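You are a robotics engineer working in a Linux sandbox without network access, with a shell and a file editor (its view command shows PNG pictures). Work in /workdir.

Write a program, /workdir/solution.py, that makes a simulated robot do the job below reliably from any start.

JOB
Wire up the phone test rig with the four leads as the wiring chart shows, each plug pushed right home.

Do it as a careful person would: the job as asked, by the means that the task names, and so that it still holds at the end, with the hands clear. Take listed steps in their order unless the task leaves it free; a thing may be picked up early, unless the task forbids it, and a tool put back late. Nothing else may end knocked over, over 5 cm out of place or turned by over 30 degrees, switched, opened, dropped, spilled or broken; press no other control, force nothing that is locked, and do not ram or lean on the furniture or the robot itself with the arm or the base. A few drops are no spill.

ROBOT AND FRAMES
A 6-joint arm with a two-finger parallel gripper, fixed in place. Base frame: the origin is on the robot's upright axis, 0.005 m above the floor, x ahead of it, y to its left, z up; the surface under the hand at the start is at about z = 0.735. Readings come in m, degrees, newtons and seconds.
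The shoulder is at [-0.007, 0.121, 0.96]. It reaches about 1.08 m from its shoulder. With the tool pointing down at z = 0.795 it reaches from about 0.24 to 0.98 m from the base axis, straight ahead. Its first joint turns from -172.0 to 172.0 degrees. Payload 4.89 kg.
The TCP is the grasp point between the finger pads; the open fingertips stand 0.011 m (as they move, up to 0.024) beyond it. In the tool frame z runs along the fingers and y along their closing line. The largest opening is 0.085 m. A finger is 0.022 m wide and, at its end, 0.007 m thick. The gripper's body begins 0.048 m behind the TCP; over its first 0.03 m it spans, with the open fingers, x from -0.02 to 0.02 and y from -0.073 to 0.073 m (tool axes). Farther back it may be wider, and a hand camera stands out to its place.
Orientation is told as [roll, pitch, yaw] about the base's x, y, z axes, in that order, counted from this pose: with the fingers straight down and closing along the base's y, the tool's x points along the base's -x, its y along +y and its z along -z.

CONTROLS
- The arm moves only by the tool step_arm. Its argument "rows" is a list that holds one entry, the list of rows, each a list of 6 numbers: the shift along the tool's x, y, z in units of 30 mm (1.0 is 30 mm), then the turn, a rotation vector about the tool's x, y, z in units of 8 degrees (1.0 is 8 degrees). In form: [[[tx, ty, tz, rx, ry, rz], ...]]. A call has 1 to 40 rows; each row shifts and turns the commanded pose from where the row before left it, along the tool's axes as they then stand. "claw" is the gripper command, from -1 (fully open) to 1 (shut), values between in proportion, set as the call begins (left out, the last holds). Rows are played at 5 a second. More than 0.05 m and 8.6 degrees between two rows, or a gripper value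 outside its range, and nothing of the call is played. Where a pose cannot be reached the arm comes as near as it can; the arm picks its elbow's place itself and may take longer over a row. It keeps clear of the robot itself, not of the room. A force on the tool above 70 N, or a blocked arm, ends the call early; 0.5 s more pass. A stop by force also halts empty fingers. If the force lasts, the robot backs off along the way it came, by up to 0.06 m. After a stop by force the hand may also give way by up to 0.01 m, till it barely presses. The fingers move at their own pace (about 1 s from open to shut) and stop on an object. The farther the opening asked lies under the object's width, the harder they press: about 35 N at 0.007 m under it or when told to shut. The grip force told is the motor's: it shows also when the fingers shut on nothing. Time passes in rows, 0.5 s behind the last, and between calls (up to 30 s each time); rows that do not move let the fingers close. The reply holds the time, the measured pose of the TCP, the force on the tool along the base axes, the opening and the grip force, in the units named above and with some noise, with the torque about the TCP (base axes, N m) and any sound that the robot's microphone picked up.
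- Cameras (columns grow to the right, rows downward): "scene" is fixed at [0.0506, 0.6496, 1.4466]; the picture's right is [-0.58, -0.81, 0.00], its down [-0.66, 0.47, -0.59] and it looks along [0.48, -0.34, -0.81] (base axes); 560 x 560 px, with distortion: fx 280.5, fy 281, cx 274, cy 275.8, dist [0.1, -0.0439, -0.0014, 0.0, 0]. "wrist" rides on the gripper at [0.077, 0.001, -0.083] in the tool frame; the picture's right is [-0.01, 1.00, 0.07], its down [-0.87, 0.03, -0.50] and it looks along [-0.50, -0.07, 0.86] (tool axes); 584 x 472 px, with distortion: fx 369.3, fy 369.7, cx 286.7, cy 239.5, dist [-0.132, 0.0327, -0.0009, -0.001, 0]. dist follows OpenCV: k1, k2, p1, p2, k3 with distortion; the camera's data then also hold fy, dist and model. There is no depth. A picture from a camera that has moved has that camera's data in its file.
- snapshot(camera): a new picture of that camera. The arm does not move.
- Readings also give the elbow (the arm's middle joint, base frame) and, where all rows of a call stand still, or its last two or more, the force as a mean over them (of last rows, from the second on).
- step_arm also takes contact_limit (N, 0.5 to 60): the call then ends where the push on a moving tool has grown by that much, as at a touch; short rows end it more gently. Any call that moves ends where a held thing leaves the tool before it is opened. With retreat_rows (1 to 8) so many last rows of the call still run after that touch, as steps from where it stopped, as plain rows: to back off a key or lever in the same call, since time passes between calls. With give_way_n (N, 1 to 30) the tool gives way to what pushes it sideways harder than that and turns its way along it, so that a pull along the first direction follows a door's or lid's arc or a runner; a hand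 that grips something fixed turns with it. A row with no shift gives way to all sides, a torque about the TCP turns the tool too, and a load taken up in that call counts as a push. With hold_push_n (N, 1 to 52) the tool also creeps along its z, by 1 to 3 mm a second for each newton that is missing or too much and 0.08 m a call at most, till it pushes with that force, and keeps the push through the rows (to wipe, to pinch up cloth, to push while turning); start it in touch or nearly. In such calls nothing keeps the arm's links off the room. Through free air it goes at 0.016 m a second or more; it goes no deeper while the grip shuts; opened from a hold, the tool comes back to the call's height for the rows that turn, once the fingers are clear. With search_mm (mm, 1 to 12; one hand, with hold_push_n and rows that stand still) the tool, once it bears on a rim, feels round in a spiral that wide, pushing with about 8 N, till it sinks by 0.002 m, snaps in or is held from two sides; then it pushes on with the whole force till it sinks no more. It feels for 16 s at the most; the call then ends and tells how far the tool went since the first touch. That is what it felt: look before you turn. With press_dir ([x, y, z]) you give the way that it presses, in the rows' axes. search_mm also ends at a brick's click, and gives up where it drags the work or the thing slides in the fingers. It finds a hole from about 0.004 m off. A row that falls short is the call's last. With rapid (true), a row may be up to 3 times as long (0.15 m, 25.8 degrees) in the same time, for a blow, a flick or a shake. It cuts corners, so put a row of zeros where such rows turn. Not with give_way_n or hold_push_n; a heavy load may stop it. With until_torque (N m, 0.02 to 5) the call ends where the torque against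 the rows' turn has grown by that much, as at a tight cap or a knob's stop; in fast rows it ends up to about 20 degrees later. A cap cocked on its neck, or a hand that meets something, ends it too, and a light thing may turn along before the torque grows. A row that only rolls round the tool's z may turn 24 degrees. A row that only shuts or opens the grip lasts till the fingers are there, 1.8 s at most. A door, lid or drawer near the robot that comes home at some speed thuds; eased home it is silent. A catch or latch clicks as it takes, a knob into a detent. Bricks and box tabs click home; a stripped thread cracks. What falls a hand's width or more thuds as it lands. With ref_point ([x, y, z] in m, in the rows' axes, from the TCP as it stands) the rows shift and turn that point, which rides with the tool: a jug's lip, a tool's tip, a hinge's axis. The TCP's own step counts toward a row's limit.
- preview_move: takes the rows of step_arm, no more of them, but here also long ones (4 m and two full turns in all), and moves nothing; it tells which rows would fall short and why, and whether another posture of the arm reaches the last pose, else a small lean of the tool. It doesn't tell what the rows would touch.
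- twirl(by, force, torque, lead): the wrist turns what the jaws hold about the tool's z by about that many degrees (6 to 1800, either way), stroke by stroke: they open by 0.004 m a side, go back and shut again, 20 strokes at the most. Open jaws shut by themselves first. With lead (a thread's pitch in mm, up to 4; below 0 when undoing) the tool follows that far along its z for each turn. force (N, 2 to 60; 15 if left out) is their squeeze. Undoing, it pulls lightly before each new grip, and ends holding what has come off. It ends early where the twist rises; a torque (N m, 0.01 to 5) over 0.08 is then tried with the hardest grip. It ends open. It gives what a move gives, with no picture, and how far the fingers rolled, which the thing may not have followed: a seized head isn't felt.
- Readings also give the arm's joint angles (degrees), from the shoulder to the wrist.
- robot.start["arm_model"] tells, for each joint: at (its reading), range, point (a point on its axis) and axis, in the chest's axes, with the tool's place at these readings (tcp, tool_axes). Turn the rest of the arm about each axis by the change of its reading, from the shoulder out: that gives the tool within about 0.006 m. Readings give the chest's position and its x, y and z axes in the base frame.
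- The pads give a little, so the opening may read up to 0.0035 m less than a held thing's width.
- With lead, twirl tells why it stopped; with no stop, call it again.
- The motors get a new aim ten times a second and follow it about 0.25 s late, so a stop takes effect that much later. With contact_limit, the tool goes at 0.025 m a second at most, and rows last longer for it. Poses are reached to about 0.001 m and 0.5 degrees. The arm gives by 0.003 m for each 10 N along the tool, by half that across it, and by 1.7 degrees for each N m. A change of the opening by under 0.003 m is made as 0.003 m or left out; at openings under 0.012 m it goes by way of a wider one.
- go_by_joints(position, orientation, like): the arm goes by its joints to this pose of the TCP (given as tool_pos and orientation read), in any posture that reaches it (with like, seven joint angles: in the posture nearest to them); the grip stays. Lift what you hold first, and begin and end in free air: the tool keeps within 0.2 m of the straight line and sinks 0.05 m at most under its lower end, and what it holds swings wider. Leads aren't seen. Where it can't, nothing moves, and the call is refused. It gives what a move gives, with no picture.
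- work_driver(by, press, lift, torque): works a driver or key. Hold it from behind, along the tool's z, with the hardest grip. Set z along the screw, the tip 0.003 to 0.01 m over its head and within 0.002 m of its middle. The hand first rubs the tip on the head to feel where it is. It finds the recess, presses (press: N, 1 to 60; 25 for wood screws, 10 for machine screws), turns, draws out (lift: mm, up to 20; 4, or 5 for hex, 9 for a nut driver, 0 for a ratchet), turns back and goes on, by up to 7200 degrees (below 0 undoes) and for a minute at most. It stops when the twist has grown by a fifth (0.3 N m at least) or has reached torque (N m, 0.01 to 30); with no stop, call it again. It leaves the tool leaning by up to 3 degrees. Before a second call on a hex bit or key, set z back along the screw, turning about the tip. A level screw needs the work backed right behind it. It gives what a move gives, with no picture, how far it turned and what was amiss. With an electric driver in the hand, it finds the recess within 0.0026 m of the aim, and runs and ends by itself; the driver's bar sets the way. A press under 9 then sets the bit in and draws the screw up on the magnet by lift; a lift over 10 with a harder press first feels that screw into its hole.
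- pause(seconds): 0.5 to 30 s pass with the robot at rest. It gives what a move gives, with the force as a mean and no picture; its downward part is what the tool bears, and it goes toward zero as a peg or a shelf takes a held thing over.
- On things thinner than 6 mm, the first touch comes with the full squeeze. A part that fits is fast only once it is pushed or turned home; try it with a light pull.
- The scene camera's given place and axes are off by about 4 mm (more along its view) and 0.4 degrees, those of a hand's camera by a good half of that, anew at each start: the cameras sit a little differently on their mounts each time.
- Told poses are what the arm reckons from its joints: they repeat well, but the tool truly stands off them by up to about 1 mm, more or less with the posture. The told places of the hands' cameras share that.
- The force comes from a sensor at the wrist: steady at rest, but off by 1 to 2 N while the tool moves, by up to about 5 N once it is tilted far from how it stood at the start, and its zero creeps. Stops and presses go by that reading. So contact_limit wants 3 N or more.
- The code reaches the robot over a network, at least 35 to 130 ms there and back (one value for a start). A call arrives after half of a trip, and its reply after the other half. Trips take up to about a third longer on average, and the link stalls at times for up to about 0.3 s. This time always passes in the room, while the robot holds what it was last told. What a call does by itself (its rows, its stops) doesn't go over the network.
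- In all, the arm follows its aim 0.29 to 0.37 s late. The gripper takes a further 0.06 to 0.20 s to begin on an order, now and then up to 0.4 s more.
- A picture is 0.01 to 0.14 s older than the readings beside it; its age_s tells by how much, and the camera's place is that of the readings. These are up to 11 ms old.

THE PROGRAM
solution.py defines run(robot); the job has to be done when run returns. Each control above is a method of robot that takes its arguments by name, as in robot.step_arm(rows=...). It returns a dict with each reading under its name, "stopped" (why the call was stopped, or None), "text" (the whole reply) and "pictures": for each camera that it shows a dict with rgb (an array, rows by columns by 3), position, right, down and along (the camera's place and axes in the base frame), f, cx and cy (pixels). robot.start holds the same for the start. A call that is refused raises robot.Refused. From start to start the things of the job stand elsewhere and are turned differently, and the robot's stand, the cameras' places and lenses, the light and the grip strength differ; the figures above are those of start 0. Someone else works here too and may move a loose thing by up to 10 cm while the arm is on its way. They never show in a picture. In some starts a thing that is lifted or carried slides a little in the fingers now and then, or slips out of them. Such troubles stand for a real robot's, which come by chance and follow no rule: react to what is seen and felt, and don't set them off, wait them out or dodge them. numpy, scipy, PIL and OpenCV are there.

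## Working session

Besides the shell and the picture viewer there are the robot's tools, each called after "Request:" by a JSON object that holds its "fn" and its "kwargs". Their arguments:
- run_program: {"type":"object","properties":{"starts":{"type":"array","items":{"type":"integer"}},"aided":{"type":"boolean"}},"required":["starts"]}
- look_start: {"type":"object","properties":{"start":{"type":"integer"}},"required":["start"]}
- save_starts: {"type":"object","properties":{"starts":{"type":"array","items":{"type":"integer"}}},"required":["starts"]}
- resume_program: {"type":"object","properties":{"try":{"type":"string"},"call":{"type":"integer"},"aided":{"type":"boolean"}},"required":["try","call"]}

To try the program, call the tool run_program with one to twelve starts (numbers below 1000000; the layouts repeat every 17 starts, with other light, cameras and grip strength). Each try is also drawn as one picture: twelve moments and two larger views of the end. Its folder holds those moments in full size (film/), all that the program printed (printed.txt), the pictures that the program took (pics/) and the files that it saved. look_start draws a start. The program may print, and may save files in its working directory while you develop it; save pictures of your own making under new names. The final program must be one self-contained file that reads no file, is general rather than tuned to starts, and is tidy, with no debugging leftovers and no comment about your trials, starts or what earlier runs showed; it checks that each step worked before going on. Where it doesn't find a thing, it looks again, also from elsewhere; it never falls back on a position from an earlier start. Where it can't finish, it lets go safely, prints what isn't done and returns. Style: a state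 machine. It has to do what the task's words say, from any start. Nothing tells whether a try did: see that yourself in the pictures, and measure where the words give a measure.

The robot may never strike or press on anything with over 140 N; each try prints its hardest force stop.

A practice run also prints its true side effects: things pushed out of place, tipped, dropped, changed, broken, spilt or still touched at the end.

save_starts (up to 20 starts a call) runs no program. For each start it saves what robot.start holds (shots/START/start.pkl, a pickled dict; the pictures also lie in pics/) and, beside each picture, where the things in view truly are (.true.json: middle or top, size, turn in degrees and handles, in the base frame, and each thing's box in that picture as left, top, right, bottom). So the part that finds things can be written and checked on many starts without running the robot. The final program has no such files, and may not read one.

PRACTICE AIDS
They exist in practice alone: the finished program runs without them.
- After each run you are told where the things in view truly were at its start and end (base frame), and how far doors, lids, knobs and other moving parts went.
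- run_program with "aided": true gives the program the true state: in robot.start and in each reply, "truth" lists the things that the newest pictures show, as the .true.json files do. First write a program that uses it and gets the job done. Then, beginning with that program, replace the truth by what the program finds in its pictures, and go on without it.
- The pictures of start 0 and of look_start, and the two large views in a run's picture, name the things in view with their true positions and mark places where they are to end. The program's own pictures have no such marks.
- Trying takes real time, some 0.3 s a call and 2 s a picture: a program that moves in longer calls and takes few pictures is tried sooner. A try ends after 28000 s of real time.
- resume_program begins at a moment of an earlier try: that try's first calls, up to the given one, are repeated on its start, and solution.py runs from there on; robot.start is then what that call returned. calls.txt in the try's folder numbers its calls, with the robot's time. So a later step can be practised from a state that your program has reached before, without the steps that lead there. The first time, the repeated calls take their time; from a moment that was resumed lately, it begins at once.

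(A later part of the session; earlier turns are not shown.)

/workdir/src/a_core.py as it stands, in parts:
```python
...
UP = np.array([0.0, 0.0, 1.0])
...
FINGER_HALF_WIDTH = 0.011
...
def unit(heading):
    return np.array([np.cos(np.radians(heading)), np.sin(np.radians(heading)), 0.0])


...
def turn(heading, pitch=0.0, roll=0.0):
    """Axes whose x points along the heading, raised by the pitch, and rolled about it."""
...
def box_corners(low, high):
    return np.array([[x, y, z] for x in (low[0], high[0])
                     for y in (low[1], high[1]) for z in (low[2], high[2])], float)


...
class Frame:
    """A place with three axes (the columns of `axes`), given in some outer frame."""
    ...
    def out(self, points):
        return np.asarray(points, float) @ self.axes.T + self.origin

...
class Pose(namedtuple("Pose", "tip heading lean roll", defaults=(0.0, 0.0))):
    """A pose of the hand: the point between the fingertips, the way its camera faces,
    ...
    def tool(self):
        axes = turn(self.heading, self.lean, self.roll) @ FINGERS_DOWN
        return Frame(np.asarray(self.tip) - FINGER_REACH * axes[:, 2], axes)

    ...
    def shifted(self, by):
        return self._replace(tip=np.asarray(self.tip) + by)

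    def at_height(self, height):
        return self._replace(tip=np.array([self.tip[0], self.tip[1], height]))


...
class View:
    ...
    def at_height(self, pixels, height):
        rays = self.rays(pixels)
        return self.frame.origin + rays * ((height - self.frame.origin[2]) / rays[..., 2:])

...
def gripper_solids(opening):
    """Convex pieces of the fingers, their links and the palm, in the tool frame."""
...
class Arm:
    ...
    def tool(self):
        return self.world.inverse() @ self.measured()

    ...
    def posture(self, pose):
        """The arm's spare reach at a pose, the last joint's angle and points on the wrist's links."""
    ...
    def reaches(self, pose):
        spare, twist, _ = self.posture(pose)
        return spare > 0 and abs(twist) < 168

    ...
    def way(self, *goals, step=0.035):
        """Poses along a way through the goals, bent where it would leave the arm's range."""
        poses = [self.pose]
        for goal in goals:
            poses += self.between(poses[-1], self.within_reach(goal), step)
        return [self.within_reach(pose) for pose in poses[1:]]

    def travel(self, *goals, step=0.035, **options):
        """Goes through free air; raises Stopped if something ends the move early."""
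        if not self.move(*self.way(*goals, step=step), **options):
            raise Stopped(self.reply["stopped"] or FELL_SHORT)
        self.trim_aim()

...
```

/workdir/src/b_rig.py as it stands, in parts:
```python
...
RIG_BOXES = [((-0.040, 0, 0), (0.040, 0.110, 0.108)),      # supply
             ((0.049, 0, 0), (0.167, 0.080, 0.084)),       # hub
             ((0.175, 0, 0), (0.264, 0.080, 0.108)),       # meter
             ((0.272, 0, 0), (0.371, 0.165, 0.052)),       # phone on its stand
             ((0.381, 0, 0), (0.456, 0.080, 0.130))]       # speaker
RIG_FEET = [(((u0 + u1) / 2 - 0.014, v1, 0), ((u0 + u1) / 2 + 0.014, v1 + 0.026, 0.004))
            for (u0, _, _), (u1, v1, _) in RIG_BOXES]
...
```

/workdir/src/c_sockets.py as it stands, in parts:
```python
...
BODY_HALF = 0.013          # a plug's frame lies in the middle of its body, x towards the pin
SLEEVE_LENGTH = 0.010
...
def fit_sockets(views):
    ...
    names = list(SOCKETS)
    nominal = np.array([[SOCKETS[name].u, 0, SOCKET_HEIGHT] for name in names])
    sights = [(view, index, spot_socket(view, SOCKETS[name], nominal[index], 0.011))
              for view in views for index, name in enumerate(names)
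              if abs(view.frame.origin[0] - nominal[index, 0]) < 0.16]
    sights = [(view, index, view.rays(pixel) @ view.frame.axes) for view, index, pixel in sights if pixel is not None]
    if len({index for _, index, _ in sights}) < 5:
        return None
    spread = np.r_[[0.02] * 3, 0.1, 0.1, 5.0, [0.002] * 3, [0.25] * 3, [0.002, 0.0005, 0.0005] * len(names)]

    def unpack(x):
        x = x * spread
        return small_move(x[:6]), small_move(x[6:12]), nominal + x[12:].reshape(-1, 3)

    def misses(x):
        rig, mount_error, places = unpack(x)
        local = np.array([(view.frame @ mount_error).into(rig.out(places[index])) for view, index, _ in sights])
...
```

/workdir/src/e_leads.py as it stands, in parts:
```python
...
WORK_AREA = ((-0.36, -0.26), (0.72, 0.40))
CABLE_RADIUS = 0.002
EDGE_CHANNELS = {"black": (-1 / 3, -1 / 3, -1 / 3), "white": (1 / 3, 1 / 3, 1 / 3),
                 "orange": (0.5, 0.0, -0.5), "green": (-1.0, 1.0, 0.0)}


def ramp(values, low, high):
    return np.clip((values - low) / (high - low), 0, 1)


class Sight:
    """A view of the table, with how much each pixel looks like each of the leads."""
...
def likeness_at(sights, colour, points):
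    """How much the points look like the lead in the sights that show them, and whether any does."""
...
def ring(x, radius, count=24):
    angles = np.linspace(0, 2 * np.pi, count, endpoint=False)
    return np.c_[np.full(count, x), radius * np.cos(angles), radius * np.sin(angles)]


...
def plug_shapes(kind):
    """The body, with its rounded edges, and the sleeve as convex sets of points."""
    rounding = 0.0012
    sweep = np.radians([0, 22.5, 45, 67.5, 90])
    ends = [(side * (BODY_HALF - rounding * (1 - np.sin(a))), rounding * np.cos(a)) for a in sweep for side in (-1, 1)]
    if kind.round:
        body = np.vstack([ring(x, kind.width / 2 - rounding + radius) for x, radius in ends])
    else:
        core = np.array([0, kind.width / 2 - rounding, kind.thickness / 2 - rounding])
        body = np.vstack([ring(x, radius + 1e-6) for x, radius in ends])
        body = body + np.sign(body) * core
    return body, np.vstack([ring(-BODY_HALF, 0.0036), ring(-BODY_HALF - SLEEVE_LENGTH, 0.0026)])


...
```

View /workdir/v/a.png

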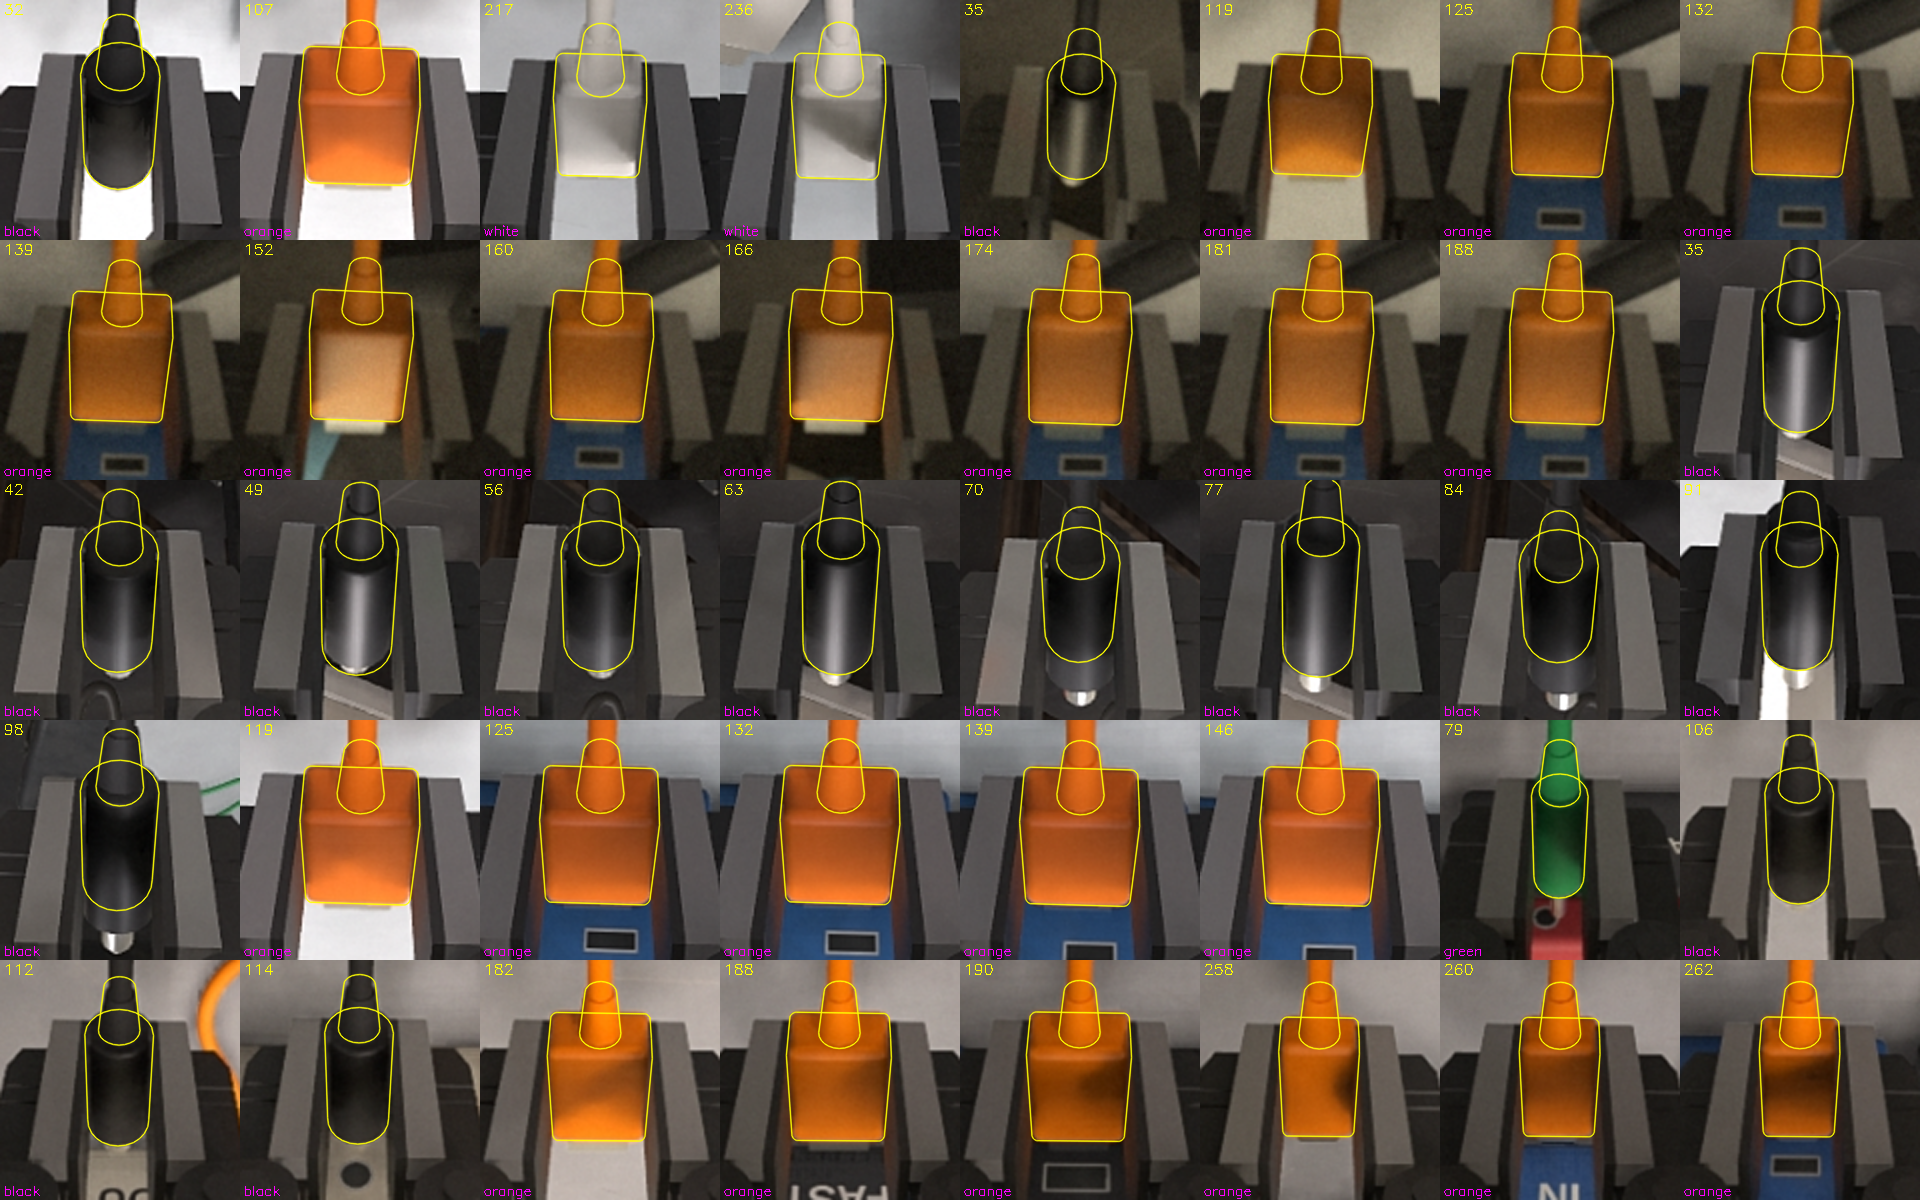

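```bash
cd /workdir
python3 - <<'E'
p='/workdir/src/c_sockets.py'; s=open(p).read()
s=s.replace("spread = np.r_[[0.02] * 3, 0.1,","spread = np.r_[0.02, 0.02, 0.0002, 0.1,")
open(p,'w').write(s)
p='/workdir/src/e_leads.py'; s=open(p).read()
s=s.replace("    rounding = 0.0012\n","    rounding = 0.0004 if kind.round else 0.0012\n")
s=s.replace("ring(-BODY_HALF, 0.0036), ring(-BODY_HALF - SLEEVE_LENGTH, 0.0026)","ring(-BODY_HALF, 0.0034), ring(-BODY_HALF - SLEEVE_LENGTH, 0.0024)")
s=s.rstrip()+'''


def trace_cable(sights, plug, length):
    """Frames along the cable, from the plug's sleeve on, as far as it shows; x points to the plug."""
    place, heading = plug.frame.out([-BODY_HALF - SLEEVE_LENGTH, 0, 0]), plug.frame.heading
    place[2] = 1.5 * CABLE_RADIUS
    bends = np.arange(-36, 37, 3)
    ahead = np.arange(1, 9)[:, None, None] * 0.002
    frames, unseen = [], 0
    while len(frames) * TRACE_STEP < length and unseen < 4:
        points = place - ahead * np.array([unit(heading + bend) for bend in bends])
        likeness = likeness_at(sights, plug.colour, points)[0]
        best = np.argmax(ndimage.gaussian_filter1d(likeness.mean(0), 1.5) - 0.003 * np.abs(bends))
        heading += bends[best]
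        place = place - TRACE_STEP * unit(heading)
        frames.append(Frame(place, turn(heading)))
        unseen = unseen + 1 if likeness[1:4, best].mean() < 0.25 else 0
    return frames[:len(frames) - unseen]


def clutter_at(sights, points, colours=EDGE_CHANNELS):
    """How much the points look like any of the leads."""
    return np.max([likeness_at(sights, colour, points)[0] for colour in colours], axis=0)


'''
s=s.replace("CABLE_RADIUS = 0.002\n","CABLE_RADIUS = 0.002\nLEAD_LENGTH = 0.37         # from the middle of one plug to that of the other\nTRACE_STEP = 0.005\n")
open(p,'w').write(s)
E
cat > src/f_room.py <<'E'
# ---------------------------------------------------------------- room for the hand

CAMERA_SOLID = box_corners((0.03, -0.022, -0.125), (0.11, 0.022, -0.068))
WRIST_RADII = np.array([0.045, 0.05, 0.06, 0.06, 0.06, 0.06, 0.06])
CARRY_OPENING = 0.03


@functools.lru_cache(None)
def hand_points(millimetres):
    """Points all over the gripper and its camera, in the tool frame, at an opening."""
    solids = gripper_solids(millimetres / 1000) + [CAMERA_SOLID]
    shares = np.array([(a, b, 8 - a - b) for a in range(9) for b in range(9 - a)]) / 8
    points = np.vstack([(shares @ solid[ConvexHull(solid).simplices]).reshape(-1, 3) for solid in solids])
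    return np.vstack([*solids, points[np.unique(np.rint(points / 0.007), axis=0, return_index=True)[1]]])


class Room:
    """Knows the things that stand on the table, as convex solids, and takes the hand round them."""

    def __init__(self, arm):
        self.arm = arm
        self.solids, self.faces = {}, {}
        for index, box in enumerate(RIG_BOXES + RIG_FEET):
            self.put(("rig", index), box_corners(*box))

    def put(self, name, solid):
        self.solids[name] = solid
        self.faces[name] = np.unique(ConvexHull(solid).equations.round(6), axis=0)

    def remove(self, name):
        self.solids.pop(name, None)
        self.faces.pop(name, None)

    def distance(self, points):
        return np.min([(points @ faces[:, :3].T + faces[:, 3]).max(-1) for faces in self.faces.values()], axis=0)

    def clearance(self, pose, opening):
        hand = pose.tool().out(hand_points(round(1000 * opening)))
        return min(self.distance(hand).min(), (self.distance(self.arm.posture(pose)[2]) - WRIST_RADII).min())

    def is_clear(self, goals, opening):
        """Whether the way through the goals keeps off things, at least as well as its ends do."""
        poses = self.arm.way(*goals, step=0.015)
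        margin = min(0.012, *(self.clearance(pose, opening) - 0.002 for pose in (self.arm.pose, poses[-1])))
        return all(self.clearance(pose, opening) > margin for pose in poses)

    def route(self, *goals, height=0.0, opening=None):
        """A clear way: up to at least the height, along above the goals, and down to the last."""
        opening = max(self.arm.gap, opening or 0)
        for level in (height, 0.07, 0.1, 0.13, 0.17, 0.22, 0.31):
            raised = [pose.at_height(max(pose.tip[2], level, height)) for pose in (self.arm.pose, *goals)]
            if self.is_clear([*raised, goals[-1]], opening):
                break
        return [*raised, goals[-1]]

    def go(self, *goals, height=0.0, opening=None, step=0.03):
        self.arm.travel(*self.route(*goals, height=height, opening=opening), step=step, opening=opening)

    def sight(self, view):
        return Sight(view, self.solids.values())

    def viewpoint(self, frame, heading, tilt, distance):
        """The free pose, nearest to the one asked for, from which the camera sees a plug's place."""
        camera = self.arm.mount
        ray = camera.axes @ [0, -np.sin(np.radians(10)), np.cos(np.radians(10))]
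        ends = frame.out([[-0.025, 0, 0], [0.02, 0, 0], [0, -0.015, 0], [0, 0.015, 0]])
        choices = [(abs(swing) / 60 + abs(more_tilt) / 20 + farther / 0.06, swing, more_tilt, farther)
                   for swing in range(-150, 181, 30) for more_tilt in (-15, 0, 15, 30)
                   for farther in (0, 0.04, 0.09, 0.15, 0.22)]
        for _, swing, more_tilt, farther in sorted(choices):
            pose = Pose(np.zeros(3), heading + swing, tilt + more_tilt - 20)
            pose = pose.shifted(frame.origin - pose.tool().out(camera.origin + (distance + farther) * ray))
            sight_lines = np.linspace(ends, np.tile(pose.tool().out(camera.origin), (len(ends), 1)), 40)[3:]
            if (pose.tip[2] > 0.04 and self.arm.reaches(pose) and self.distance(sight_lines).min() > 0.002
                    and self.clearance(pose, CARRY_OPENING) > 0.012):
                return pose
        return None


# ---------------------------------------------------------------- where to take hold

GRIP_SETBACK = 0.003       # the fingertips hold a plug this far behind its middle
PLUG_LEANS = (14, 18, 11, 22, 26, 30)
FINGER_THICKNESS = 0.0075
LEAST_PLAY, MOST_PLAY = 0.0025, 0.006

Grasp = namedtuple("Grasp", "pose opening cost")


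def side_room(sights, frame, half_width):
    """How much bare table lies left and right of a thing, where the fingers would come down."""
    offsets = np.arange(0.003, 0.02, 0.001)
    room = []
    for side in (1, -1):
        places = np.stack(np.meshgrid(np.arange(-0.011, 0.0111, 0.001), side * (half_width + offsets), [0]), -1)
        points = frame.out(places[:, :, 0])
        points[..., 2] = 0.004
        taken = ndimage.uniform_filter(clutter_at(sights, points), 3).max(1) > 0.5
        room.append(offsets[taken.argmax()] if taken.any() else offsets[-1])
    return np.array(room)


def plan_grasp(room, sights, frame, width, leans):
    """The grasp across a thing whose length lies along the frame's x, or None if the hand can't get there."""
    spare = side_room(sights, frame, width / 2) - FINGER_THICKNESS - 0.0015
    play = np.clip(spare, LEAST_PLAY, MOST_PLAY)
    crowding = ramp(spare, MOST_PLAY, LEAST_PLAY).sum() / 2 + 10 * (spare < LEAST_PLAY - 0.0005).sum()
    for left, right in (play, (LEAST_PLAY, LEAST_PLAY)):
        for rank, lean in enumerate(leans):
            pose = Pose(frame.out([0, (left - right) / 2, 0]), frame.heading, lean)
            pose = pose.at_height(0.001 + FINGER_HALF_WIDTH * abs(np.sin(np.radians(lean))))
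            opening = width + left + right
            if all(room.arm.reaches(p) and room.clearance(p, opening) > 0.003 for p in (pose, pose.shifted(0.03 * UP))):
                return Grasp(pose, opening, crowding + 0.2 * rank)
    return None


def plug_grasp(room, sights, plug):
    """The grasp from which a lying plug can be pushed in, or None."""
    frame = Frame(plug.frame.out([-GRIP_SETBACK, 0, 0]), turn(plug.frame.heading))
    return plan_grasp(room, sights, frame, plug.kind.width, PLUG_LEANS)


def is_good(grasp):
    return grasp is not None and grasp.cost < 10


Pinch = namedtuple("Pinch", "grasp behind turned")


def cable_pinch(room, sights, plug):
    """Where to pinch a plug's cable: the grasp, how far behind the plug, and the hand's turn against it."""
    pinches = []
    for index, frame in enumerate(trace_cable(sights, plug, 0.16)[1:]):
        behind = BODY_HALF + SLEEVE_LENGTH + (index + 2) * TRACE_STEP
        for turned in (0, 180):
            grasp = plan_grasp(room, sights, frame @ Frame(np.zeros(3), turn(turned)), 0.008, (0, 10, -10, 20))
            if grasp:
                pinches.append(Pinch(grasp._replace(cost=grasp.cost + 20 * behind + turned / 120), behind, turned))
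    return min(pinches, key=lambda pinch: pinch.grasp.cost, default=None)


def crowding_at(room, sights, spots, colours):
    """How near these leads and the fixed things come to each of the spots: 0 where a plug could lie free."""
    around = np.stack(np.meshgrid(*[np.arange(-0.05, 0.051, 0.003)] * 2, [0]), -1).reshape(-1, 3)
    nearness = ramp(np.linalg.norm(around, axis=1), 0.055, 0.0)
    points = np.asarray(spots)[:, None] + around
    return (((clutter_at(sights, points, colours) > 0.5) | (room.distance(points) < 0)) * nearness).max(1)


def laying_curve(end, side, width=0.09):
    """Poses that let a hanging lead down in a U, its free plug first, on one side of the held one."""
    radius = width / 2
    leg = (LEAD_LENGTH - np.pi * radius) / 2
    poses = []
    for along in np.arange(LEAD_LENGTH - 0.055, 0, -0.0075):
        angle = np.clip((along - leg) / radius, 0, np.pi)
        back = min(along, leg) + radius * np.sin(angle) - max(along - leg - np.pi * radius, 0)
        rise = np.interp(along, [0, 0.05, 0.215, 0.315], [0.02, 0.03, 0.225, 0.31])
        poses.append(Pose(end.tip + [side * radius * (1 - np.cos(angle)), -back, rise],
                          90 + side * 130 * angle / np.pi, end.lean))
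    return poses


E
```

```text
(no output)
```

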